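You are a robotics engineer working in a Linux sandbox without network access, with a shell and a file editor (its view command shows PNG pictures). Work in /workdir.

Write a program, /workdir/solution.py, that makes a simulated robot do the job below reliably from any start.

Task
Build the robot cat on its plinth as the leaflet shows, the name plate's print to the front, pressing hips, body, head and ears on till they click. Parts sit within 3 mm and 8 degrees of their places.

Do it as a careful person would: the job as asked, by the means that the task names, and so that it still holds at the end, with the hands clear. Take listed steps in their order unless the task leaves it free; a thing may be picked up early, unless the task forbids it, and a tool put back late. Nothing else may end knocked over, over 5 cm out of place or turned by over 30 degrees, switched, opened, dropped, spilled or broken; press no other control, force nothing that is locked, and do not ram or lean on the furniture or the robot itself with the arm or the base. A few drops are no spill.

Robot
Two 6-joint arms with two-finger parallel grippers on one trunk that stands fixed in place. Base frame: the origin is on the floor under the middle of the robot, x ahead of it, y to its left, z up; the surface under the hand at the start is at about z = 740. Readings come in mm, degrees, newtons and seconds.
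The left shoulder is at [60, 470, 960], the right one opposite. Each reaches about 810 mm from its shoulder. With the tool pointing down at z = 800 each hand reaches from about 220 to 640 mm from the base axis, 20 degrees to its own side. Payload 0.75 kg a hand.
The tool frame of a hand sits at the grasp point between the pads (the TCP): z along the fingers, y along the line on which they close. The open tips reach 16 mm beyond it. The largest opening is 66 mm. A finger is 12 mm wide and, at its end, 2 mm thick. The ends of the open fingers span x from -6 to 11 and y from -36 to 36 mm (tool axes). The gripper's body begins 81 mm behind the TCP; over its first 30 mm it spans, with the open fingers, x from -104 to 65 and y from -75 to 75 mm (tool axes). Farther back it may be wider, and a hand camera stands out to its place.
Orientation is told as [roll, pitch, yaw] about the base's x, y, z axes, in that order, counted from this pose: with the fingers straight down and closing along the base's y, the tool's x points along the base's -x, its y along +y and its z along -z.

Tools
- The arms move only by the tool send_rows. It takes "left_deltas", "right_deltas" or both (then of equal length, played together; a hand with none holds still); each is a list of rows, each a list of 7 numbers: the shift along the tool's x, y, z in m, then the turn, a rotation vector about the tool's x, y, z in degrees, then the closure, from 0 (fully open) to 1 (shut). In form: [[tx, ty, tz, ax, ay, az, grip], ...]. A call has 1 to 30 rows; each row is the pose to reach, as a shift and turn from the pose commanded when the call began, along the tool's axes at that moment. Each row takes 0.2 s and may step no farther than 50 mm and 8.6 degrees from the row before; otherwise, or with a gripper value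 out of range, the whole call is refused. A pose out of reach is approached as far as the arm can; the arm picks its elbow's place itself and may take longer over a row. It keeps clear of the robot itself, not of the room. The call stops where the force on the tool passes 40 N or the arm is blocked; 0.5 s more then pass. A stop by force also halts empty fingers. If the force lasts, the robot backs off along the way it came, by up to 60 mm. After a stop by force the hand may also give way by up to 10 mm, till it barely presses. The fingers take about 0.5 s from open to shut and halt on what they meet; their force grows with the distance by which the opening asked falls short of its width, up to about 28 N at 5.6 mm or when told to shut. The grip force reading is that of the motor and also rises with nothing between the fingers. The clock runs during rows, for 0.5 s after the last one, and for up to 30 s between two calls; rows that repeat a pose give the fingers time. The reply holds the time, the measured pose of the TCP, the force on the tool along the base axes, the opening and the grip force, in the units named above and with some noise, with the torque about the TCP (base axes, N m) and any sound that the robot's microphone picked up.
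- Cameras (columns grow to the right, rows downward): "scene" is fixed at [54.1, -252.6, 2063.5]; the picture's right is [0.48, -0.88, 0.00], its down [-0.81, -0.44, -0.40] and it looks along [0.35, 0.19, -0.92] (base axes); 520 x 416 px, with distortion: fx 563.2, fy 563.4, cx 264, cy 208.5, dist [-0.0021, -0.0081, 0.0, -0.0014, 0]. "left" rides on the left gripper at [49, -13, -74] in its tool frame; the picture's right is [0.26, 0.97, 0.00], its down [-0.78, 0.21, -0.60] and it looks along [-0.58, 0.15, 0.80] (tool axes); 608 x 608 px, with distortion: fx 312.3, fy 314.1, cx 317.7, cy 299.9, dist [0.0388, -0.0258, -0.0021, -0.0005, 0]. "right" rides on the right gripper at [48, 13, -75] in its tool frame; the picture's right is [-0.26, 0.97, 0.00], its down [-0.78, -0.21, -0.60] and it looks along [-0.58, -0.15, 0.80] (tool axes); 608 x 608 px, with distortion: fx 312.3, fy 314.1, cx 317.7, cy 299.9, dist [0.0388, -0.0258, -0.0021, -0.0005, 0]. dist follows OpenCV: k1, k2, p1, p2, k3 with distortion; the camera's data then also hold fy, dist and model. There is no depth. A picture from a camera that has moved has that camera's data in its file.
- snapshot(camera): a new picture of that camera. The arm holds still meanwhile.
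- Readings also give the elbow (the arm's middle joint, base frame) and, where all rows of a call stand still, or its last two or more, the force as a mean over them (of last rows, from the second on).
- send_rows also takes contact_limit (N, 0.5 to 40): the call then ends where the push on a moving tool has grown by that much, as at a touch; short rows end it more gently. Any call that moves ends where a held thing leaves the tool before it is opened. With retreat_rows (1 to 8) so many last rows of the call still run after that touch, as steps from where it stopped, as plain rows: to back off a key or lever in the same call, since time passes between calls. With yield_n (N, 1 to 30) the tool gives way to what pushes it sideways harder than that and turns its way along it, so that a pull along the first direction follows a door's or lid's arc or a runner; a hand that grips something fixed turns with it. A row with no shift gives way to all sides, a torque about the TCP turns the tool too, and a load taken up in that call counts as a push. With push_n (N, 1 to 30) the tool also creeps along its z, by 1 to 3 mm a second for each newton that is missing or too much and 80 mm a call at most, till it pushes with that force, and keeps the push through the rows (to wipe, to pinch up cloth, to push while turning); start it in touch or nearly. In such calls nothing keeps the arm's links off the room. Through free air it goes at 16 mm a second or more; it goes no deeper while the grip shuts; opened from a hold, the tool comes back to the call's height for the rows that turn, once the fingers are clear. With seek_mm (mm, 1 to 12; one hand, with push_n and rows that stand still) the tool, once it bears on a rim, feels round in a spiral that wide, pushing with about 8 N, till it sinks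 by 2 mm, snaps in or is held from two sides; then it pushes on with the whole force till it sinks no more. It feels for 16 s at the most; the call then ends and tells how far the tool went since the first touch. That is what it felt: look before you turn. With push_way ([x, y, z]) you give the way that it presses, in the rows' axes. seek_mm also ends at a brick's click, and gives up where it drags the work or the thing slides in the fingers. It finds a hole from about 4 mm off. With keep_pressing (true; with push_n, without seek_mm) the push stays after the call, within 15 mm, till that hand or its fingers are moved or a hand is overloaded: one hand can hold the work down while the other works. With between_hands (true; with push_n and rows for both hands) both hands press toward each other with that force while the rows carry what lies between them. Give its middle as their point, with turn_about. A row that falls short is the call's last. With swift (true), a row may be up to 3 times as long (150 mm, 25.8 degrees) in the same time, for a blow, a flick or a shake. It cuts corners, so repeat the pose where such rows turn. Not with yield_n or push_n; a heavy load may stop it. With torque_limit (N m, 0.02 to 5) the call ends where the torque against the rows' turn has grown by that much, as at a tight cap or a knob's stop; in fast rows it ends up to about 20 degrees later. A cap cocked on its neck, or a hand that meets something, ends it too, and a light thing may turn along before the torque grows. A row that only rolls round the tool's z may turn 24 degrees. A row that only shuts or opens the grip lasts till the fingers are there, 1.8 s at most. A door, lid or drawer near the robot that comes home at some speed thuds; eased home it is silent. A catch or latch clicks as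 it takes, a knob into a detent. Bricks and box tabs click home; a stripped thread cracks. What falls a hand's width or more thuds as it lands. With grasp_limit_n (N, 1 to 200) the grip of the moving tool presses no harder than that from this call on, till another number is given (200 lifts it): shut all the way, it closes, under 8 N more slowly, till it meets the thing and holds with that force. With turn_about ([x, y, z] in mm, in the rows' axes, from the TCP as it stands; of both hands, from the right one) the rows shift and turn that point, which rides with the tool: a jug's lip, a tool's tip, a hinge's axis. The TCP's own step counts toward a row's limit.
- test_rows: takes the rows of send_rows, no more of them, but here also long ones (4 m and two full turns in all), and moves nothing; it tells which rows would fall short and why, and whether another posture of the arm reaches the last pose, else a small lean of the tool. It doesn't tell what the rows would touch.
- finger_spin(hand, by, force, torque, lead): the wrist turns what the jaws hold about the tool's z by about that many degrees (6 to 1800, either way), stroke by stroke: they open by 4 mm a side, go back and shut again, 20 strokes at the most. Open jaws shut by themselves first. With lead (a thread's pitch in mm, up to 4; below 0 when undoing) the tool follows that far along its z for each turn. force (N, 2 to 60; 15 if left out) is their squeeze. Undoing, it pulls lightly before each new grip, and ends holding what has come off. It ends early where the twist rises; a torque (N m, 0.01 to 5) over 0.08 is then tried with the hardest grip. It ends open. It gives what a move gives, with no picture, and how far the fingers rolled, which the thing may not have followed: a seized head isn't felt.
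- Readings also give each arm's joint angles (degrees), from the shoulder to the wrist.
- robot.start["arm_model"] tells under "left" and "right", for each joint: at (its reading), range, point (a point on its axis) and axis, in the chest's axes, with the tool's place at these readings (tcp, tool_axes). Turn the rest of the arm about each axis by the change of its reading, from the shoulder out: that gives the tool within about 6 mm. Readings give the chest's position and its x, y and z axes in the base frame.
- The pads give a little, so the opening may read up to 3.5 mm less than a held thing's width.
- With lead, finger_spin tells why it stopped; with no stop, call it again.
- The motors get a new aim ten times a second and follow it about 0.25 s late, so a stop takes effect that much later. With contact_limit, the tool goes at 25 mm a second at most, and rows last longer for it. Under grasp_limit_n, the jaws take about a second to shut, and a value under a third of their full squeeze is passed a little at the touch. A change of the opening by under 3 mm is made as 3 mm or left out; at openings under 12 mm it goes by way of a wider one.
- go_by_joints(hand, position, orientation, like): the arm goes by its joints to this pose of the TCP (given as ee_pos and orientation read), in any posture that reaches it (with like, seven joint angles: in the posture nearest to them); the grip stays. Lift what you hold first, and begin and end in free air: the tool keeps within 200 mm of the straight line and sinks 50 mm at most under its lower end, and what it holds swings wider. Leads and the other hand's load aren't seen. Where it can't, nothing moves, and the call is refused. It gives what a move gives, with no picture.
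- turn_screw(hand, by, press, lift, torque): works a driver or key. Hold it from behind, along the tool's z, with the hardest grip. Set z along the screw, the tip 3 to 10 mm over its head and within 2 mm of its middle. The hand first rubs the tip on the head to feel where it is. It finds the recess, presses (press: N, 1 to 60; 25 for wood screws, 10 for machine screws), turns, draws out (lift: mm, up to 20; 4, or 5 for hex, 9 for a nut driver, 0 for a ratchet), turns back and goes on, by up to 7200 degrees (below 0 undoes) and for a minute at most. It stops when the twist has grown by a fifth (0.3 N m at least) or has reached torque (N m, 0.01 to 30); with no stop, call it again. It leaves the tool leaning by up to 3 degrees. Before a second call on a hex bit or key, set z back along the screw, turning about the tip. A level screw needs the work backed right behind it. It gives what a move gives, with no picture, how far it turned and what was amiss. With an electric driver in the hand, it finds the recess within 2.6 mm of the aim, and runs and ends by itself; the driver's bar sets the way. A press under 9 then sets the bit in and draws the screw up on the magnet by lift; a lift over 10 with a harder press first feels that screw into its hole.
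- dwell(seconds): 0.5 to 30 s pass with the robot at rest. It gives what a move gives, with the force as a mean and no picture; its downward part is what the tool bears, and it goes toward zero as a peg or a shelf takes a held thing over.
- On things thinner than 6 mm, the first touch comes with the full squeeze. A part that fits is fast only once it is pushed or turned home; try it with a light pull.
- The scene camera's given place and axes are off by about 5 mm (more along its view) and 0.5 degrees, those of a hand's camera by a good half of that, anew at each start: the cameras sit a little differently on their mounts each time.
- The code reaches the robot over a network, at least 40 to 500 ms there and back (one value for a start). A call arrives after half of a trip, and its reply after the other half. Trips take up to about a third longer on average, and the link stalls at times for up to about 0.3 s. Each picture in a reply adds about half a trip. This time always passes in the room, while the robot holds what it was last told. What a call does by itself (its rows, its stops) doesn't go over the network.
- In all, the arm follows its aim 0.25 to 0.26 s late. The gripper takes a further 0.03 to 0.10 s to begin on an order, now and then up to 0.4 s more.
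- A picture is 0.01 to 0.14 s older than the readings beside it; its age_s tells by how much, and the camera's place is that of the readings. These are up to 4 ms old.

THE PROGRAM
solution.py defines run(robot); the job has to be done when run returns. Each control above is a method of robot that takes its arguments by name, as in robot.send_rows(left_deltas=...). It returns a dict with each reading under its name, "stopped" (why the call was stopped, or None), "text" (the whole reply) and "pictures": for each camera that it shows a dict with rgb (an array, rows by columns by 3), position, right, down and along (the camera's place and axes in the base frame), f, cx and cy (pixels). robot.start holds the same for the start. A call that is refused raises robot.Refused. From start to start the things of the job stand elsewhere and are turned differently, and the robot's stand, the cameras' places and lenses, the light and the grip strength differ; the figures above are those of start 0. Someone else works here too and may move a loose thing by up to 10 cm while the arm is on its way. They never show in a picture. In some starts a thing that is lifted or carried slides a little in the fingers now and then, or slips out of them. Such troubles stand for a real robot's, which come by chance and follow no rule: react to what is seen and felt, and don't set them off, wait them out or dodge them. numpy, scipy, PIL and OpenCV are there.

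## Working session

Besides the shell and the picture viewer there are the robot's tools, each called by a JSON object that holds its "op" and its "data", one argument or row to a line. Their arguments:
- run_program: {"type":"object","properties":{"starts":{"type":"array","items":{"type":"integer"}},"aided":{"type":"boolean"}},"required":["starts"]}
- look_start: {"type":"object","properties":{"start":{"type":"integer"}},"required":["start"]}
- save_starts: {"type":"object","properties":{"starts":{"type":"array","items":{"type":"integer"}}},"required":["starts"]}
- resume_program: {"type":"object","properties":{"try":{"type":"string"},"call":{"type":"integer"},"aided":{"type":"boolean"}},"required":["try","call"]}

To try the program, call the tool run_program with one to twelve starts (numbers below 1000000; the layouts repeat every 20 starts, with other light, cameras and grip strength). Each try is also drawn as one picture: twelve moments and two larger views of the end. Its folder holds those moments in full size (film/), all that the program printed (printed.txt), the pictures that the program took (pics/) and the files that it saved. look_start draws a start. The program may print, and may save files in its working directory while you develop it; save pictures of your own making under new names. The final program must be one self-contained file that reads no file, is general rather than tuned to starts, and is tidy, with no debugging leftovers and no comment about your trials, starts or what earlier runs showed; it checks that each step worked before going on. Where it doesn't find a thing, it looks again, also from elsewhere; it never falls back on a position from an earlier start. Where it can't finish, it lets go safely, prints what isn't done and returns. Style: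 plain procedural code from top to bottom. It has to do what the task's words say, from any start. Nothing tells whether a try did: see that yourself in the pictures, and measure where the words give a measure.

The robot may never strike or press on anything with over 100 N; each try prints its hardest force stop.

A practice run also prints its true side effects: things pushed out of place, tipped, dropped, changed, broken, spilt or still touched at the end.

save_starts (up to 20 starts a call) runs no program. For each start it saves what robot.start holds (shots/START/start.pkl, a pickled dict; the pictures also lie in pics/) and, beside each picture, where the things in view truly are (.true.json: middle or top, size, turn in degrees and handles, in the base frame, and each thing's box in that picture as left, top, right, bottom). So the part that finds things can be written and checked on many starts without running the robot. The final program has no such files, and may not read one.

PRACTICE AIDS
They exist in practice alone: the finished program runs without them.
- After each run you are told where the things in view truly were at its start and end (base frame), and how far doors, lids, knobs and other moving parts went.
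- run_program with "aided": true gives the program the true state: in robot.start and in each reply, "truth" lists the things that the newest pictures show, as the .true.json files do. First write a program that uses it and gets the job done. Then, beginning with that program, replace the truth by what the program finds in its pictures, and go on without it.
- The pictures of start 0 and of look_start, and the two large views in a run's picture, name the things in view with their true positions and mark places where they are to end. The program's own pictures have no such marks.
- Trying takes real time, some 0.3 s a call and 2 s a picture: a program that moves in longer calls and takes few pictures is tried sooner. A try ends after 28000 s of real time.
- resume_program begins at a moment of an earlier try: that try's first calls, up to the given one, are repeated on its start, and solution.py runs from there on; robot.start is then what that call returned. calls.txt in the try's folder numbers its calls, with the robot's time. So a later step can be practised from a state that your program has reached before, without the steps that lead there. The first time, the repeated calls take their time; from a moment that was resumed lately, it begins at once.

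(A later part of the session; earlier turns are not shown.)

```bash
cd /workdir && cat src/h_finding.py
```

```text
# ---------------------------------------------------------------- finding the parts

WORK_AREA = np.stack(np.meshgrid(np.arange(220.0, 830, 4), np.arange(-600.0, 500, 4), indexing="ij"), -1)
# The shifts and turns that are open to a part that stands on the table, and to one that may lie anyhow.
STANDING, ANYHOW = np.array([1, 1, 0, 0, 0, 1]), np.ones(6)
SQUARE_TURNS = [turn(2, yaw) @ inverse(square_to(up)) for up in (HIGH, -HIGH, WIDE, -WIDE, DEEP, -DEEP)
                for yaw in (0, 90, 180, 270)]


def in_work_area(points):
    x, y = points[..., 0], points[..., 1]
    return (x > 215) & (x < np.where(y < -220, 830, 750)) & (y > -600) & (y < 500)


def cover(mask, view, camera, points, grow):
    """Strikes the picture of a convex solid out of a mask."""
    seen = apply(inverse(camera), points)
    if seen[:, 2].min() > 0:
        outline = cv2.convexHull(np.clip(project(view, seen), -5000, 5000).round().astype(np.int32))
        cv2.fillConvexPoly(mask.view(np.uint8), outline, 0)
        cv2.polylines(mask.view(np.uint8), [outline], True, 0, 2 * grow + 1)


def clear_of_robot(job, view):
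    """The pixels of a view that the robot does not hide."""
    clear = np.pad(np.ones(np.array(view["image"].shape[:2]) - 10, bool), 5)
    for hand, arm in job["arms"].items():
        if hand == view["name"]:
            clear[-30:] = False
            for side, k in itertools.product((-1, 1), range(3)):
                cover(clear, view, eye_of(arm), finger_points(FINGER[k:k + 2], side, view["gap"]), 4 + 4 * k)
        elif view["name"] == "scene":
            for into, half in arm_boxes(arm):
                cover(clear, view, view["pose"], apply(inverse(into), SIGNS * half), 1)
    return clear


def take_view(job, name):
    time.sleep(0.2)
    reply = job["robot"].snapshot(camera=name)
    listen(job, reply)
    picture = reply["pictures"][name]
    view = dict(name=name, image=cv2.GaussianBlur(np.asarray(picture["rgb"], np.uint8), (0, 0), 0.6), free={}, maps={},
                f=picture["f"], fy=picture["fy"], cx=picture["cx"] - 0.5, cy=picture["cy"] - 0.3, dist=picture["dist"],
                gains=job["gains"][name].astype(np.float32))
    if name == "scene":
        view["pose"] = job["scene"]
    else:
        arm = job["arms"][name]
        take_reading(arm, camera_reading(picture) @ inverse(arm["mount"]))
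        view.update(q=arm["q"], gap=arm["gap"], pose=tool_of(arm) @ eye_of(arm))
    view["clear"] = clear_of_robot(job, view)
    return view


def colour_map(view, colour):
    if colour not in view["maps"]:
        view["maps"][colour] = (255 * likeness(view, view["image"].astype(np.float32), colour)).astype(np.uint8)
    return view["maps"][colour] / np.float32(255)


def over_table(view):
    """The pixels of a view that have the work area for their background."""
    rows, columns = np.indices(view["clear"].shape)[:, 2::4, 2::4]
    rays = np.dstack([(columns - view["cx"]) / view["f"], (rows - view["cy"]) / view["fy"], np.ones(rows.shape)])
    rays, eye = rays @ view["pose"][:3, :3].T, view["pose"][:3, 3]
    inside = in_work_area(eye + rays * (TABLE - eye[2]) / np.minimum(rays[..., 2:], -0.001))
    return cv2.resize(inside.astype(np.uint8), view["clear"].shape[::-1]) > 0


def unhidden(view, others, by_plinth=False):
    """The pixels of a view in which neither the robot nor these parts show."""
    clear = view["clear"].copy()
    for part in others:
        for solid in part["model"]["solids"]:
            if by_plinth or solid["colour"] != DARK:
                cover(clear, view, view["pose"], apply(part["pose"], solid["points"]), 1)
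    return clear


def evidence(job, part, views):
    """For each pixel of each view, how much it speaks for or against a thing of this part's colour."""
    colour, others, maps = part["model"]["paint"], neighbours(job, part), []
    rivals = [other for other in others if other["model"]["paint"] == colour]
    for view in views:
        like, shown = colour_map(view, colour), unhidden(view, others)
        if colour in PLAINS:
            plinth, bright = shown & ~unhidden(view, others, True), view["image"][..., 1]
            if plinth.any():
                like *= ~plinth | (bright > 1.35 * np.median(bright[plinth]))
        else:
            shown |= unhidden(view, rivals) & (like > 0.4)
        maps.append((like - 0.4) * (shown & (over_table(view) | (like < 0.4))))
    return maps


def seeds(model, views, maps, heights):
    """The points over the table at which the views agree on the model's colour, best first."""
    size, heats = np.ptp(model["dots"][:, :2], axis=0).min(), []
    for height in heights:
        grid = np.dstack([WORK_AREA, np.full(WORK_AREA.shape[:2], height)])
        votes = np.array([sample(shows, project(view, apply(inverse(view["pose"]), grid).astype(np.float32)))
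                          for view, shows in zip(views, maps)])
        doubt = 1 + (height - TABLE) / 30
        heats.append(cv2.GaussianBlur(votes.sum(0) / ((votes != 0).sum(0) + min(doubt, 4)), (0, 0), size / 16))
    heat = np.max(heats, 0) * in_work_area(WORK_AREA)
    peaks = (heat == cv2.dilate(heat, np.ones((9, 9)))) & (heat > 0.015)
    return np.dstack([WORK_AREA, heights[np.argmax(heats, 0)]])[peaks][np.argsort(-heat[peaks])]


def colour_score(model, poses, views, maps):
    """For each pose, the area of the model that has its colour in the views less that which has not, and all seen."""
    dots, facing = placed(poses, model["dots"]), model["facing"] @ poses[:, :3, :3].transpose(0, 2, 1)
    score, seen = np.zeros((2, len(poses)))
    for view, shows in zip(views, maps):
        area = np.maximum(facing @ unit(view["pose"][:3, 3] - dots[0, 0]), 0)
        value = sample(shows, project(view, apply(inverse(view["pose"]), dots).astype(np.float32)))
        score += (area * value).sum(1) / 0.6
        seen += (area * (value != 0)).sum(1)
    return score, seen


def views_of(views, point, most):
    """The numbers of the views that show a point best."""
    around = point + 14 * SIGNS
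    worth = [sample(view["clear"], project(view, apply(inverse(view["pose"]), around))).mean() ** 2
             * view["f"] / np.linalg.norm(point - view["pose"][:3, 3]) for view in views]
    return [k for k in np.argsort(worth)[::-1][:most] if worth[k] > 0.05]


def guesses(model, seed, views, maps, free):
    """The poses near a seed that put most of the model onto its colour, best first."""
    poses = np.array([shift(*seed) @ turn(2, yaw) @ inverse(square_to(up)) @ shift(*-model["middle"])
                      for up in (WAYS if free[3] else [UP]) for yaw in range(0, 360, 20)])
    scores = colour_score(model, poses, views, maps)[0]
    for stride in (8, 5, 3, 2):
        for step in np.diag([1, 1, 1, 1, 1, 0.3])[free > 0] * stride:
            tries = np.array([poses, motion(step, seed) @ poses, motion(-step, seed) @ poses])
            scores = np.array([scores] + [colour_score(model, tried, views, maps)[0] for tried in tries[1:]])
            poses, scores = tries[scores.argmax(0), np.arange(len(poses))], scores.max(0)
        order = np.argsort(-scores)[:max(len(poses) // 2, 10)]
        poses, scores = poses[order], scores[order]
    return poses


def item_of(part, name=None, spread=(), pose=None):
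    """A part as the fit takes it: free to move by a spread under a name, or else only hiding others."""
    pose = part["pose"] if pose is None else pose
    free = {name: freedom(apply(pose, part["model"]["middle"]), spread)} if name is not None else {}
    return dict(model=part["model"], pose=pose, free=free, weight=float(name is not None))


def neighbours(job, part, point=(0, 0, 0), within=np.inf):
    """The other parts whose places are known, as far as they lie near a point."""
    return [other for other in job["parts"] if other is not part and other["pose"] is not None
            and np.linalg.norm(other["pose"][:3, 3] - point) < within]


def fit_part(job, part, pose, views, spread, reach=10):
    """The fitted pose of one part, the share of its edge points that the views confirm, and their number."""
    items = [item_of(part, "part", spread, pose)] + [item_of(other) for other in neighbours(job, part, pose[:3, 3], 220)]
    result = fit(views, items, reach)
    count = result["count"].sum()
    return result["poses"][0], result["support"].sum() / max(count, 1), count


def worth_of(fitted):
    return (fitted[1] - 0.45) * fitted[2]


def colour_share(model, pose, views, maps):
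    """How much of a model has its colour in the views, from 0 to 1. One that is mostly hidden gets little."""
    score, seen = colour_score(model, pose[None], views, maps)
    return (0.6 * score[0] + 0.4 * seen[0]) / (seen[0] + (len(views) + 2) * np.abs(model["facing"]).sum() / 35)


def merit_of(part, fitted, views, maps):
    """How well both the edges and the colour of a fitted part agree with the views, from 0 to 1."""
    pose, share, count = fitted
    return share ** 2 * count / (count + 5 * len(views) + 1) * colour_share(part["model"], pose, views, maps)


def trim_score(part, pose, views, clears):
    """How plainly the part's prints and trimmings stand out from their surroundings where this pose has them."""
    total = 0.0
    for (view, clear), (normal, outline) in itertools.product(zip(views, clears), TRIMS.get(part["kind"], ())):
        points = apply(pose, outline)
        if unit(view["pose"][:3, 3] - points.mean(0)) @ pose[:3, :3] @ normal > 0.3:
            zones = np.ones((3, *clear.shape), bool)
            for zone, grow in zip(zones, (0, 1, 3)):
                cover(zone, view, view["pose"], points, grow)
            inner, ring = (np.log(view["image"][zone] + 12.0) @ CONTRAST.T for zone in (clear & ~zones[0], zones[1] & ~zones[2]))
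            if len(inner) and len(ring):
                odd = np.linalg.norm(inner[::1 + len(inner) // 200, None] - ring, axis=2).min(1)
                total += np.sqrt(len(inner)) * np.clip((np.quantile(odd, 0.8) - 0.13) / 0.08, -1, 1)
    return total


def alike(part, pose):
    """The poses in which a part is just the same as in this one."""
    flips = [np.eye(4), motion([0, 0, 0, 0, 180, 0], part["model"]["solids"][0]["middle"])]
    if part["kind"] == "leg":
        return [pose @ flip @ turn(2, yaw) for flip in flips for yaw in range(0, 360, 15)]
    return [pose @ flip for flip in flips] if part["kind"] == "collar" else [pose]


def angle_between(part, A, B):
    return min(np.linalg.norm(step_to(T, B)[3:]) for T in alike(part, A))


def best_twin(job, part, pose, views, free):
    """Among the poses in which a part's main block lies square to this one, the best fit and its lead over the rest."""
    middle = shift(*part["model"]["solids"][0]["middle"])
    fits = [fit_part(job, part, pose @ middle @ twin @ inverse(middle), views, free * (2, 2, 2, 4, 4, 4), 7)
            for twin in SQUARE_TURNS[:24 if free[3] else 4]]
    clears = [unhidden(view, neighbours(job, part)) for view in views]
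    scores = [worth_of(f) + trim_score(part, f[0], views, clears) for f in fits]
    best = fits[np.argmax(scores)]
    rivals = [score for score, f in zip(scores, fits) if angle_between(part, best[0], f[0]) > 45]
    return best, max(scores) - max(rivals, default=-np.inf)


def overlaps(job, part, pose):
    """Whether a good deal of a part would be inside other parts at this pose."""
    return (room_at(apply(pose, part["model"]["dots"])[:, None], 0, obstacles(job, [part])) < -2).mean() > 0.2


def candidates(job, part, views, free):
    """The three places where the views most look like a part, each with likely poses, its views and their evidence."""
    model, maps, found = part["model"], evidence(job, part, views), []
    heights = TABLE + (np.arange(10, 250, 14) if free[2] else model["middle"][2:])
    for seed in seeds(model, views, maps, heights)[:8]:
        chosen = views_of(views, seed, 5)
        near, shows = [views[k] for k in chosen], [maps[k] for k in chosen]
        poses = guesses(model, seed, near, shows, free)
        found.append((colour_share(model, poses[0], near, shows), poses, near, shows))
    DEBUG("  seeds", part["kind"], [(round(entry[0], 2), apply(entry[1][0], model["middle"]).round()) for entry in found])
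    return [entry[1:] for entry in sorted(found, key=lambda entry: -entry[0])[:3] if entry[0] > 0.25]


def find(job, part, views, free):
    """Searches the views for a part, and tells whether it was found."""
    best = (0.18, None)
    for poses, near, shows in candidates(job, part, views, free)[:1 if free[2] else 3]:
        pose = max((fit_part(job, part, pose, near, free * (3, 3, 3, 10, 10, 10)) for pose in poses), key=worth_of)[0]
        fitted = best_twin(job, part, pose, near, free)[0]
        merit = merit_of(part, fitted, near, shows)
        DEBUG("  cand", part["kind"], fitted[0][:3, 3], round(heading(fitted[0][:, 0])), fitted[0][2, :3], np.array([*fitted[1:], merit]))
        if merit > best[0] and fitted[1] > 0.55 and fitted[2] > 60 * free[2] and not overlaps(job, part, fitted[0]):
            best = merit, fitted[0]
    part["pose"] = best[1]
    return part["pose"] is not None


# ---------------------------------------------------------------- the first survey

# Usual sizes of an arm's errors: joints, base, camera mount (once the fingers have been seen).
ERROR_SPREAD = np.array([2.5] * 6 + [6, 6, 4, 0.5, 0.5, 0.01] + [0.3, 0.3, 0.3, 0.1, 0.1, 0.1])
# The survey's views: ahead of and aside from the middle of the kit, swing, tilt and roll of the tool.
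SURVEY = [(-120, -30, 0, 10, 0), (-110, 140, 0, 0, 60), (-70, 260, 0, 5, 20), (40, 280, 35, 30, 10),
          (110, 230, 0, 20, 90), (120, 170, 0, 42, 0), (10, 160, -40, 30, 10), (10, 0, 10, 40, -60)]


def see_fingers(arm, views):
    """Finds how the hand's camera sits from where it sees the finger tips."""
    fingers = []
    for side in (-1, 1):
        model = make_model([(DARK, finger_points(FINGER[:2], side, views[0]["gap"]))])
        model["sharp"][:] = False
        fingers.append(dict(model=model, pose=np.eye(4), free={}, weight=1 / len(views)))
    tips = np.zeros_like(views[0]["clear"])
    tips[5:400, 5:-5] = True
    spread = np.array([3, 3, 3, 0.2, 0.2, 0.2])
    free = {"mount": freedom(arm["mount"][:3, 3], spread)}
    result = fit([dict(view, pose=arm["mount"], clear=tips, free=free) for view in views], fingers, 25)
    arm["errors"][12:] = result["x"]["mount"] * spread
    DEBUG("fingers", arm["errors"][12:], result["support"].sum() / result["count"].sum())


def pose_views(job, views, spread):
    """Poses the hands' views by their arms' errors, and lets them follow changes of those errors."""
    for view in views:
        arm = job["arms"][view["name"]]
        variants = [arm] + [dict(arm, errors=arm["errors"] + change) for change in np.diag(spread) / 100]
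        cameras = [tool_at(variant, view["q"]) @ eye_of(variant) for variant in variants]
        basis = np.array([step_to(cameras[0], camera) for camera in cameras[1:]]).T * 100
        view.update(pose=cameras[0], free={view["name"]: freedom(cameras[0][:3, 3], basis)})


def match_colours(job, arm, views):
    """Finds the arm's errors roughly: those that put the parts onto their colours in all its views."""
    rng = np.random.default_rng(0)
    parts = [part for part in job["parts"] if part["pose"] is not None]
    colours = sorted({part["model"]["paint"] for part in parts})
    dots = np.vstack([apply(part["pose"], rng.choice(part["model"]["dots"], 12)) for part in parts])
    layer = np.repeat([colours.index(part["model"]["paint"]) for part in parts], 12)
    aparts = []
    for view in views:
        blobs = [cv2.medianBlur(((colour_map(view, colour) < 0.5) | ~view["clear"]).astype(np.uint8), 5) for colour in colours]
        apart = np.minimum([cv2.distanceTransform(blob, cv2.DIST_L2, 3) for blob in blobs], 254).astype(np.uint8)
        apart[:, ~view["clear"]] = 255
        aparts.append(apart)
    shape = np.eye(9)
    for blur in (30, 22, 16, 11, 8, 6, 4, 3, 3):
        pose_views(job, views, ERROR_SPREAD)
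        tries = rng.multivariate_normal(np.zeros(9), shape, 1500).astype(np.float32)
        worth, score = np.r_[np.exp(-np.arange(255.0) / blur), 0.6], -0.5 * (tries ** 2).sum(1)
        for view, apart in zip(views, aparts):
            pivot, basis = view["free"][view["name"]]
            pixels = np.array([project(view, apply(inverse(motion(step, pivot) @ view["pose"]), dots))
                               for step in [np.zeros(6)] + list(basis.T[:9] / 10)], np.float32)
            at = np.clip(pixels[0] + np.tensordot(tries, 10 * (pixels[1:] - pixels[0]), 1) + 0.5, 0, apart.shape[1] - 1)
            score = score + worth[apart[layer, at[..., 1].astype(int), at[..., 0].astype(int)]].sum(1)
        best = tries[np.argsort(-score)[:60]]
        arm["errors"][:9] += best.mean(0) * ERROR_SPREAD[:9]
        shape = 1.3 * np.cov(best.T) + 1e-4 * np.eye(9)
    DEBUG("colours", arm["errors"][:9])


def adjust(job, views, scene, parts, reach):
    """Fits both arms' errors, the scene camera and the parts' places to all views at once."""
    pose_views(job, views, ERROR_SPREAD)
    scene["free"] = {"scene": freedom(scene["pose"][:3, 3], (8, 8, 12, 0.5, 0.5, 0.5))}
    items = [item_of(part, number, (4, 4, 0, 0, 0, 6)) for number, part in enumerate(parts)]
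    result = fit(views + [scene], items, reach)
    for hand, arm in job["arms"].items():
        arm["errors"] += result["x"][hand] * ERROR_SPREAD
    common = np.mean([arm["errors"][6:8] for arm in job["arms"].values()], 0)
    for arm in job["arms"].values():
        arm["errors"][6:8] -= common
    for part, pose in zip(parts, result["poses"]):
        part["pose"] = shift(*-common, 0) @ pose
    job["scene"] = scene["pose"] = shift(*-common, 0) @ result["cameras"][-1]
    pose_views(job, views, ERROR_SPREAD)
    for view in views + [scene]:
        view["free"] = {}
    shares = result["support"].sum(1) / np.maximum(result["count"].sum(1), 1)
    DEBUG("adjust", shares)
    return min(np.median([share for share, view in zip(shares, views) if view["name"] == hand]) for hand in HANDS)


def viewpoint(arm, target, swing_by, tilt, roll, distance):
    """A tool pose from which the camera sees a target, leaning more than asked where the reach demands it."""
    side = SIDE[arm["hand"]]
    azimuth = heading(target - SHOULDER[arm["hand"]])
    for more in range(0, 50, 5):
        T = pointing(target, azimuth + side * swing_by * (1 - more / 50), min(tilt + more, 55), side * roll)
        T = T @ shift(25, 0, -distance / np.sqrt(-T[2, 2]))
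        q = joints_to(arm, T)
        if in_range(q) and q[2] > 32:
            return T
    return None


def look_round(job, arm, middle):
    """Pictures of the arm's side of the table, in postures as different as can be."""
    views = []
    for ahead, aside, swing_by, tilt, roll in SURVEY:
        target = np.array([middle[0] + ahead, middle[1] + SIDE[arm["hand"]] * aside, TABLE + 20])
        goal = viewpoint(arm, target, swing_by, tilt, roll, 175)
        if goal is not None:
            travel(job, arm, goal, 38)
            views.append(take_view(job, arm["hand"]))
    park(job, arm)
    return views


def find_all(job, views, colours):
    for part in job["parts"]:
        part["pose"] = None
    for part in job["parts"]:
        if part["model"]["paint"] in colours:
            find(job, part, views, STANDING)
    return [part for part in job["parts"] if part["pose"] is not None]


def survey(job):
    """Finds the parts, and from them what is amiss in the arms' readings. Returns the views."""
    scene, views = take_view(job, "scene"), []
    parts = find_all(job, [scene], [DARK, *HUES])
    if len(parts) < 4:
        raise RuntimeError("the kit is not seen on the table")
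    middle = np.mean([part["pose"][:2, 3] for part in parts], 0)
    for arm in job["arms"].values():
        arm["errors"][:] = 0
        own = look_round(job, arm, middle + 15 * job["setbacks"] * (-1) ** job["setbacks"])
        see_fingers(arm, own[:4])
        for view in own:
            view["clear"] = clear_of_robot(job, view)
        match_colours(job, arm, own)
        views += own
    for reach in (16, 10):
        adjust(job, views, scene, parts, reach)
    parts = find_all(job, views + [scene], [DARK, WHITE, GREY, *HUES])
    if len(parts) < 8 or min(adjust(job, views, scene, parts, 7) for _ in range(2)) < 0.7:
        raise RuntimeError("the hands' pictures do not agree with each other")
    job["surveyed"] = True
    return views + [scene]
```

```bash
cd /workdir; grep -l _restore dev/*.py; cat dev/lib.py; grep -n -A60 "slipped" runs/014_start67/out.txt | cut -c1-200 | head -5
```

```text
dev/rec.py
import glob,pickle,json,time,sys,os
for f in sorted(glob.glob('/workdir/src/*.py')): exec(compile(open(f).read(),f,'exec'))
np.set_printoptions(precision=2,suppress=True,linewidth=200)
KIND={'weighted plinth':'plinth','robot boot':'boot','ribbed leg':'leg','robot arm':'arm','cat tail':'tail','bell collar':'collar','name plate':'plate','hip block':'hips','robot body':'body','cat head':'head','cat ear':'ear'}
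CY=dict(hips=15,tail=3.5,collar=-4)
def true_pose(t):
    return shift(t['centre'][0],t['centre'][1],t['foot_top_z'][0])@turn(2,t['yaw'])@shift(0,-CY.get(KIND[t['name']],0),0)
def true_parts(s):
    T=json.load(open(glob.glob(f'/workdir/shots/{s%20}/pics/*scene*.true.json')[0]))['things']
    return sorted([dict(kind=KIND[t['name']],model=MODELS[KIND[t['name']]],pose=true_pose(t),seat=np.eye(4) if 'plinth' in t['name'] else None) for t in T if t['name'] in KIND],key=lambda p:list(MODELS).index(p['kind']))
def overlay(view,camera,items,poses,zoom=None,size=600,pad=15,step=2.5):
    e=visible_edges(view,camera,items,poses,step)
    px=project(view,apply(inverse(camera),e['points']))
    H,W=view['image'].shape[:2]
    lo,span=np.zeros(2),max(H,W)
    if zoom is not None and np.isin(e['item'],zoom).any():
        q=px[np.isin(e['item'],zoom)];span=(q.max(0)-q.min(0)).max()+2*pad;lo=(q.max(0)+q.min(0))/2-span/2
    s=size/span
    src=np.clip(view['image'],0,255).astype(np.uint8)[:,:,::-1].copy();src[~view['clear'],0]=np.minimum(src[~view['clear'],0].astype(int)+50,255)
    im=cv2.warpAffine(src,np.array([[s,0,-lo[0]*s],[0,s,-lo[1]*s]]),(size,size),flags=cv2.INTER_CUBIC)
    for p,c in zip((px-lo)*s,e['colour']): cv2.circle(im,(int(p[0]*8),int(p[1]*8)),8 if s>1.5 else 3,(255,255,0) if c else (255,0,255),-1,cv2.LINE_AA,3)
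    return im if view['name']=='scene' else im[::-1,::-1].copy()
def sheet(ims,fn='/workdir/view/a.png',n=5):
    ims=list(ims)+[ims[0]*0]*(-len(ims)%n)
    cv2.imwrite(fn,np.vstack([np.hstack(ims[i:i+n]) for i in range(0,len(ims),n)]))
def start_of(s): return pickle.load(open(f'/workdir/shots/{s}/start.pkl','rb'))
def DEBUG(*a): pass
def compare(parts,truth):
    out=[]
    for t in truth:
        c=[p for p in parts if p['kind']==t['kind'] and p['pose'] is not None and np.linalg.norm(p['pose'][:2,3]-t['pose'][:2,3])<45]
        out.append(step_to(t['pose'],c[0]['pose'])[[0,1,5]] if c else np.full(3,np.nan))
    out=np.array(out);return out
class Still:
    def __init__(s,d): s.start=d
    def snapshot(s,camera): return s.start
import copy as _cp
def MARK(*a): pass
def restore(st,robot=None):
    job=_cp.deepcopy(st);job['robot']=robot
    for p in job['parts']: p['model']=MODELS[p['kind']]
    job['plinth']=job['parts'][0]
    for a in job['arms'].values(): a['part']=None if a['part'] is None else job['parts'][a['part']]
    return job
class Run:
    def __init__(s,name):
        s.dir=glob.glob('/workdir/runs/'+name)[0];s.log=pickle.load(open(s.dir+'/log.pkl','rb'));s.start=int(s.dir.split('start')[-1].split('_')[0])
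        s.views=[(s.log[i-1][2],e[1],e[2]) for i,e in enumerate(s.log) if e[0]=='view']
        s.files=sorted(glob.glob(s.dir+'/pics/*.png'),key=lambda f:int(os.path.basename(f).split('_')[0]));s.files=[f for f in s.files if not os.path.basename(f).startswith('000_')]
        s.marks=[(e[1],e[2]) for e in s.log if e[0]=='mark']
    def gains(s):
        if not hasattr(s,'g'): s.g={n:white_balance(dict(rgb=cv2.imread(s.dir+'/pics/000_%s.png'%n)[:,:,::-1])) for n in ('scene',)+HANDS}
        return s.g
    def view(s,k,job=None):
        r,m,st=s.views[k];n=m['name'];assert n in s.files[k],(n,s.files[k])
        r=dict(r,pictures={n:dict(r['pictures'][n],rgb=cv2.imread(s.files[k])[:,:,::-1].copy())})
        if job is None: job=restore(st)
        else:
            for h in HANDS: job['arms'][h].update(q=st['arms'][h]['q'],gap=st['arms'][h]['gap'])
        if 'gains' not in job: job['gains']=s.gains()
        job['robot']=Still(r);v=_take_view(job,n);v['id']=k;v['truth']=r.get('truth');return job,v
_take_view=take_view
class Ideal:
    """kinematic stand-in"""
    Refused=KeyError
    def __init__(s,d): s.start=d;s.T={h:tool_reading(d,h) for h in HANDS};s.t=0;s.gap={h:66. for h in HANDS}
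    def rep(s):
        r=dict(text='',stopped=None)
        for h in HANDS:
            T=s.T[h]@turn(1,180);r[h+'_ee_pos']=T[:3,3];r[h+'_orientation']=np.degrees([np.arctan2(T[2,1],T[2,2]),-np.arcsin(T[2,0]),np.arctan2(T[1,0],T[0,0])]);r[h+'_finger_gap']=s.gap[h];r[h+'_joint angles']=np.insert(joints_for(h,s.T[h]),2,0)
        return r
    def go_by_joints(s,hand,position,orientation,like): s.T[hand]=tool_reading({hand+'_ee_pos':position,hand+'_orientation':orientation},hand);return s.rep()
    def send_rows(s,**k):
        for h in HANDS:
            if h+'_deltas' in k:
                R=np.array(k[h+'_deltas']);s.t+=.2*len(R)+.8;s.T[h]=s.T[h]@motion(R[-1,:6]*[1e3,1e3,1e3,1,1,1],np.zeros(3));s.gap[h]=66*(1-R[-1,6]) or W[0]
        return s.rep()
    def snapshot(s,camera): return s.start
def pic(R,k,kind=None,size=480,pad=25,edges=True):
    job,v=R.view(k);P=[p for p in job['parts'] if p['pose'] is not None]
    z=None
    if kind: z=[min((i for i,p in enumerate(P) if p['kind']==kind),key=lambda i:np.linalg.norm(P[i]['pose'][:3,3]-v['pose'][:3,3]))]
    if not edges: v['image']=(255*(v['image']/255.)**.6).astype(np.uint8)
    im=overlay(v,v['pose'],[item_of(p,1,[1]*6) for p in P],[p['pose'] for p in P],z,size,pad,4 if edges else 25);cv2.putText(im,str(k),(3,14),0,0.5,(0,255,255),1);return im
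345: 673.9 == MARK SETBACK the head has slipped out of the fingers call 415 pic 109 cpu 38
346- 720.9   confirm plinth [ 1.08  0.48  0.    0.    0.   -0.32] [  0.99 304.     0.61]
347- 720.9   confirm ear [-0.03 -0.02  0.    0.    0.   -0.71] [  0.87 127.     0.49]
348- 720.9   confirm ear [-0.02  0.02  0.    0.    0.   -1.88] [  0.71 175.     0.29]
349- 720.9   seeds head [(np.float64(0.77), array([ 512., -295.,  765.])), (np.float64(0.31), array([365.,  -7., 773.])), (np.float64(0.36), array([352.,  28., 937.]))]
```

```bash
cd /workdir && awk '/next head/{f=1} f' runs/014_start67/out.txt | grep -v -E "confirm|above|pushed" | cut -c1-220 | head -110
```

```text
 653.6 == MARK next head call 403 pic 106 cpu 36
 653.6 TAKE head right 48.0 [10, 10] 0 False
 660.8 lying head [-1.07 -0.09 -0.13] 0.92 390.0 pic 107
 665.4 at grasp [-0.34 -0.62 -1.98 -0.1   0.33  0.04]
 666.9 shut [-0.15 -0.22 -2.08 -0.14  0.19  0.02] gap 47.2 of 48.0
 668.8 held head [-0.25  0.17 -0.01 -0.03  0.19 -0.11] [  0.93 435.    47.2 ]  pic 108
 673.0    ! send_rows stopped in row 11 (right hand): the held thing left the tool; the commanded pose is now the measured one []
 673.9 == MARK SETBACK the head has slipped out of the fingers call 415 pic 109 cpu 38
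 720.9   seeds head [(np.float64(0.77), array([ 512., -295.,  765.])), (np.float64(0.31), array([365.,  -7., 773.])), (np.float64(0.36), array([352.,  28., 937.]))]
 736.1   seeds head [(np.float64(0.82), array([ 510., -298.,  765.])), (np.float64(0.67), array([ 486., -220.,  924.])), (np.float64(0.39), array([365.,   7., 773.]))]
 736.1   cand head [ 509.98 -294.36  740.05] -115 [-0. -0.  1.] [   0.91 1150.      0.68]
 736.1 inspect head 5 [   0.91 1150.    174.53]
 736.1 == MARK stock call 449 pic 122 cpu 42
 736.1 == MARK next head call 449 pic 122 cpu 43
 736.1 TAKE head right 52.0 [10, 10] 0 True
 744.7 lying head [ 0.2  -0.38  0.  ] 0.91 323.0 pic 123
 747.3 at grasp [-1.03  0.11 -1.93 -0.05  0.41  0.06]
 748.8 shut [-0.81  0.18 -2.42  0.15  0.11  0.02] gap 51.2 of 52.0
 750.7 held head [-0.4   0.    0.04  0.33 -0.11  0.03] [  0.89 400.    51.2 ]  pic 124
 754.7 == MARK hover head call 458 pic 125 cpu 43
 754.7 held head [-0.03 -0.03  0.01  0.04 -0.01  0.04] [  0.89 400.    51.2 ]  pic 125
 754.7 stack [-0.39 -0.71  0.19  0.1   0.05 -0.07] 0.91 193.0 pic 125
 761.6 tried [-0.29 -0.27 -3.84  0.25 -0.1   0.2 ]
 762.9 tried [-0.09 -0.06 -5.05  0.14  0.01 -0.18]
 766.3 pressed 12 [-0.57 -0.46  5.38  0.66 -0.27 -0.06] False
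 767.7 pressed 15 [-0.66 -0.86  3.59  0.76 -0.27 -0.07] False
 769.2    ! send_rows None ['heard: snap']
 769.2 pressed 18 [-0.65 -1.06  0.89  0.86 -0.37 -0.2 ] True
 773.6 stack [-0.04 -0.23  0.9   0.16 -0.1  -0.02] 0.89 488.0 pic 126
 773.6 SITS head [-0.12  0.13  0.19  0.3   0.13 -0.18] 0.92 316.0 pic 126 TRUE [-0.14 -0.   -0.91] yaw -1 tilt 0 plinth [390.0, -6.0] -91.0
 773.6 == MARK next ear call 474 pic 127 cpu 43
 773.6 TAKE ear left 18.0 [10, 10] 0 True
 783.9 lying ear [ 0.82 -0.81 -0.83] 0.0 87.0 pic 128
 783.9 == MARK SETBACK the ear is not where it was call 479 pic 129 cpu 43
 829.7   seeds ear [(np.float64(0.78), array([469., 192., 754.])), (np.float64(0.58), array([344.,   6., 763.])), (np.float64(0.6), array([344.,  -0., 759.])), (np.float64(0.03), array([758.,  78., 782.])), (np.float64(0
 848.9   seeds ear [(np.float64(0.79), array([468., 192., 753.])), (np.float64(0.55), array([343.,   6., 761.])), (np.float64(0.6), array([344.,  -0., 759.])), (np.float64(0.16), array([748.,  69., 783.])), (np.float64(0
 848.9   cand ear [467.07 193.28 740.41] -124 [ 0. -0.  1.] [  0.9 377.    0.6]
 848.9 inspect ear 5 [  0.9  377.    80.19]
 848.9 == MARK stock call 512 pic 142 cpu 51
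 848.9 == MARK next ear call 512 pic 142 cpu 51
 848.9 TAKE ear left 18.0 [10, 10] 0 True
 863.2 lying ear [-0.02  0.04 -0.57] 1.0 86.0 pic 143
 866.2 at grasp [-1.1   0.43 -0.72 -0.01 -0.18  0.21]
 867.7 shut [-2.18  0.95 -2.3   0.21  0.15  0.13] gap 17.6 of 18.0
 869.6 held ear [-0.36  0.08  0.34 -0.07 -0.22  0.04] [ 0.99 79.   17.6 ]  pic 144
 873.8 == MARK hover ear call 522 pic 145 cpu 51
 873.8 held ear [ 0.08  0.17  0.02 -0.38  0.16  0.08] [ 0.88 77.   17.6 ]  pic 145
 873.8 stack [ 0.15  0.35  0.76 -0.04  0.01  0.04] 0.89 418.0 pic 145
 881.4 tried [-0.43  0.34 -7.93  0.06  0.01  0.27]
 884.1 pressed 12 [-0.74  1.43  0.09  0.06 -0.08  0.17] False
 885.5    ! send_rows None ['heard: snap']
 885.5 pressed 15 [-0.45  1.93 -0.83 -0.14 -0.08  0.35] True
 890.0 stack [-0.16  0.24  0.64 -0.28 -0.    0.11] 0.86 519.0 pic 146
 890.0 SITS ear [ 0.3  -0.29 -0.74 -0.52 -0.22  0.73] 0.76 87.0 pic 146 TRUE [-1.14 -0.37 -0.63] yaw 0 tilt 1 plinth [390.0, -6.0] -91.0
 890.0 == MARK next ear call 536 pic 147 cpu 51
 890.0 TAKE ear right 18.0 [10, 10] 0 True
 898.9 lying ear [ 0.56  0.53 -0.63] 0.97 93.0 pic 148
 904.1 at grasp [ 0.69  0.43  1.36 -0.02 -0.21 -0.08]
 905.6 shut [ 1.02  0.99  1.77  0.41 -0.2   0.05] gap 17.4 of 18.0
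 907.5 held ear [-0.31  0.31 -0.14 -0.82 -0.87 -0.49] [ 0.98 83.   17.4 ]  pic 149
 911.9 == MARK hover ear call 548 pic 150 cpu 52
 911.9 held ear [-0.2  -0.7   0.96  1.28  1.03  0.15] [ 0.89 83.   17.4 ]  pic 150
 911.9 stack [-0.96 -1.09  1.41 -0.17 -0.08 -0.07] 0.89 431.0 pic 150
 915.3 tried [ 0.05  0.3  -5.53  0.05 -0.03  0.09]
 918.4 pressed 12 [ 0.16 -0.29 -1.14 -0.15 -0.04 -0.03] False
 919.9    ! send_rows None ['heard: snap']
 919.9 pressed 15 [ 0.37 -0.69 -2.13 -0.05  0.07 -0.11] True
 924.7 stack [ 0.46 -0.51  0.86  0.19 -0.05 -0.04] 0.87 539.0 pic 151
 924.7 SITS ear [ 0.84  0.21 -0.74  0.08 -1.19 -1.53] 0.93 88.0 pic 151 TRUE [-0.12 -0.65 -0.86] yaw -1 tilt 0 plinth [390.0, -6.0] -91.0
 961.0 SITS plinth [ 0.06  0.24 -0.34  0.77 -0.06 -0.01] 0.89 289.0 pic 152 TRUE [0. 0. 0.] yaw 0 tilt 0 plinth [390.0, -6.0] -91.0
 961.0 SITS head [-0.08  0.75  0.56  0.22  0.19  1.14] 0.95 351.0 pic 152 TRUE [-0.14 -0.    0.  ] yaw 0 tilt 0 plinth [390.0, -6.0] -91.0
 961.0 SITS hips [ 0.07  0.77  0.55 -0.88 -0.07  1.29] 0.93 159.0 pic 152 TRUE [-0.4 -0.   0. ] yaw 0 tilt 0 plinth [390.0, -6.0] -91.0
 961.0 SITS boot [ 0.47  0.19  1.09  0.07 -0.39  0.24] 0.94 102.0 pic 152 TRUE [ 0.05 -0.62  0.  ] yaw 0 tilt 0 plinth [390.0, -6.0] -91.0
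 961.0 SITS boot [-0.07  0.22  0.2   0.1   0.02  0.55] 0.95 81.0 pic 152 TRUE [ 0.04 -0.38  0.  ] yaw 0 tilt 0 plinth [390.0, -6.0] -91.0
 961.0 SITS collar [-0.28  0.31  0.79 -0.7  -0.37  0.75] 0.93 91.0 pic 152 TRUE [-0.05 -1.    0.  ] yaw 0 tilt 0 plinth [390.0, -6.0] -91.0
 961.0 SITS plate [ 0.15  0.03  0.   -0.22 -1.02 -1.23] 0.99 144.0 pic 152 TRUE [-0.14 -0.01  0.  ] yaw -1 tilt 0 plinth [390.0, -6.0] -91.0
 961.0 SITS arm [-0.59  0.81  0.17  0.03 -0.81  2.52] 0.94 141.0 pic 152 TRUE [-0.27  0.77  0.  ] yaw 0 tilt 0 plinth [390.0, -6.0] -91.0
 961.0 SITS arm [ 0.2   0.95  0.9   0.64 -0.19  2.17] 0.99 173.0 pic 152 TRUE [-0.53 -0.23  0.  ] yaw 0 tilt 1 plinth [390.0, -6.0] -91.0
 961.0 SITS tail [ 0.07  1.48  0.61  0.32 -0.03  1.18] 0.88 195.0 pic 152 TRUE [ 0.11 -0.49  0.  ] yaw 0 tilt 0 plinth [390.0, -6.0] -91.0
 961.0 SITS ear [-0.87 -0.13  0.72  0.14  0.24  0.48] 0.91 146.0 pic 152 TRUE [-0.13 -0.65  0.  ] yaw -1 tilt 0 plinth [390.0, -6.0] -91.0
 961.0 SITS ear [-1.53 -0.19  1.08  0.12  0.83  1.37] 0.99 133.0 pic 152 TRUE [-0.14 -0.35  1.  ] yaw 0 tilt 0 plinth [390.0, -6.0] -91.0
 961.0 SITS body [ 0.15  0.28  0.51 -0.1  -0.16  0.48] 0.95 287.0 pic 152 TRUE [-0.14 -0.    0.  ] yaw 0 tilt 0 plinth [390.0, -6.0] -91.0
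 961.0 SITS leg [-0.16  0.16 -0.15 -0.19  0.05  0.27] 0.95 44.0 pic 152 TRUE [ 0.87 -0.35 26.  ] yaw 28 tilt 0 plinth [390.0, -6.0] -91.0
 961.0 SITS leg [ 0.1   0.09  0.31 -0.78 -0.49 -0.45] 1.0 48.0 pic 152 TRUE [0.53 0.35 0.  ] yaw 160 tilt 0 plinth [390.0, -6.0] -91.0
 970.9 cpu 52.508300798
```

```bash
cd /workdir && ls runs/014_start62 | head -20; ls runs/014_start62/film; cat runs/014_start62/printed.txt | head -30; sed -n 415,440p runs/014_start62/calls.txt | cut -c1-200
```

```text
calls.txt
film
film.png
log.pkl
out.txt
pics
printed.txt
solution.py
00_0s.png
01_35s.png
02_96s.png
03_129s.png
04_177s.png
05_256s.png
06_342s.png
07_476s.png
08_541s.png
09_577s.png
10_705s.png
11_777s.png
Setback: the plate is not where it was
While pressing, the left arm was stopped short
The cat is built.
415 669.8 s send_rows
416 671.2 s send_rows
417 673.0 s send_rows
418 673.3 s snapshot
419 677.1 s send_rows
420 677.5 s snapshot
421 678.6 s send_rows
422 679.6 s send_rows
423 680.5 s send_rows
424 681.3 s send_rows
425 682.1 s send_rows
426 683.5 s send_rows
427 685.4 s send_rows
428 686.8 s send_rows
429 688.2 s send_rows
430 689.6 s send_rows
431 690.9 s send_rows
432 691.8 s go_by_joints
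433 693.2 s send_rows
434 694.6 s send_rows
435 696.3 s send_rows
436 696.6 s snapshot
437 700.2 s send_rows
438 701.6 s send_rows
439 705.1 s send_rows
440 705.5 s snapshot
```

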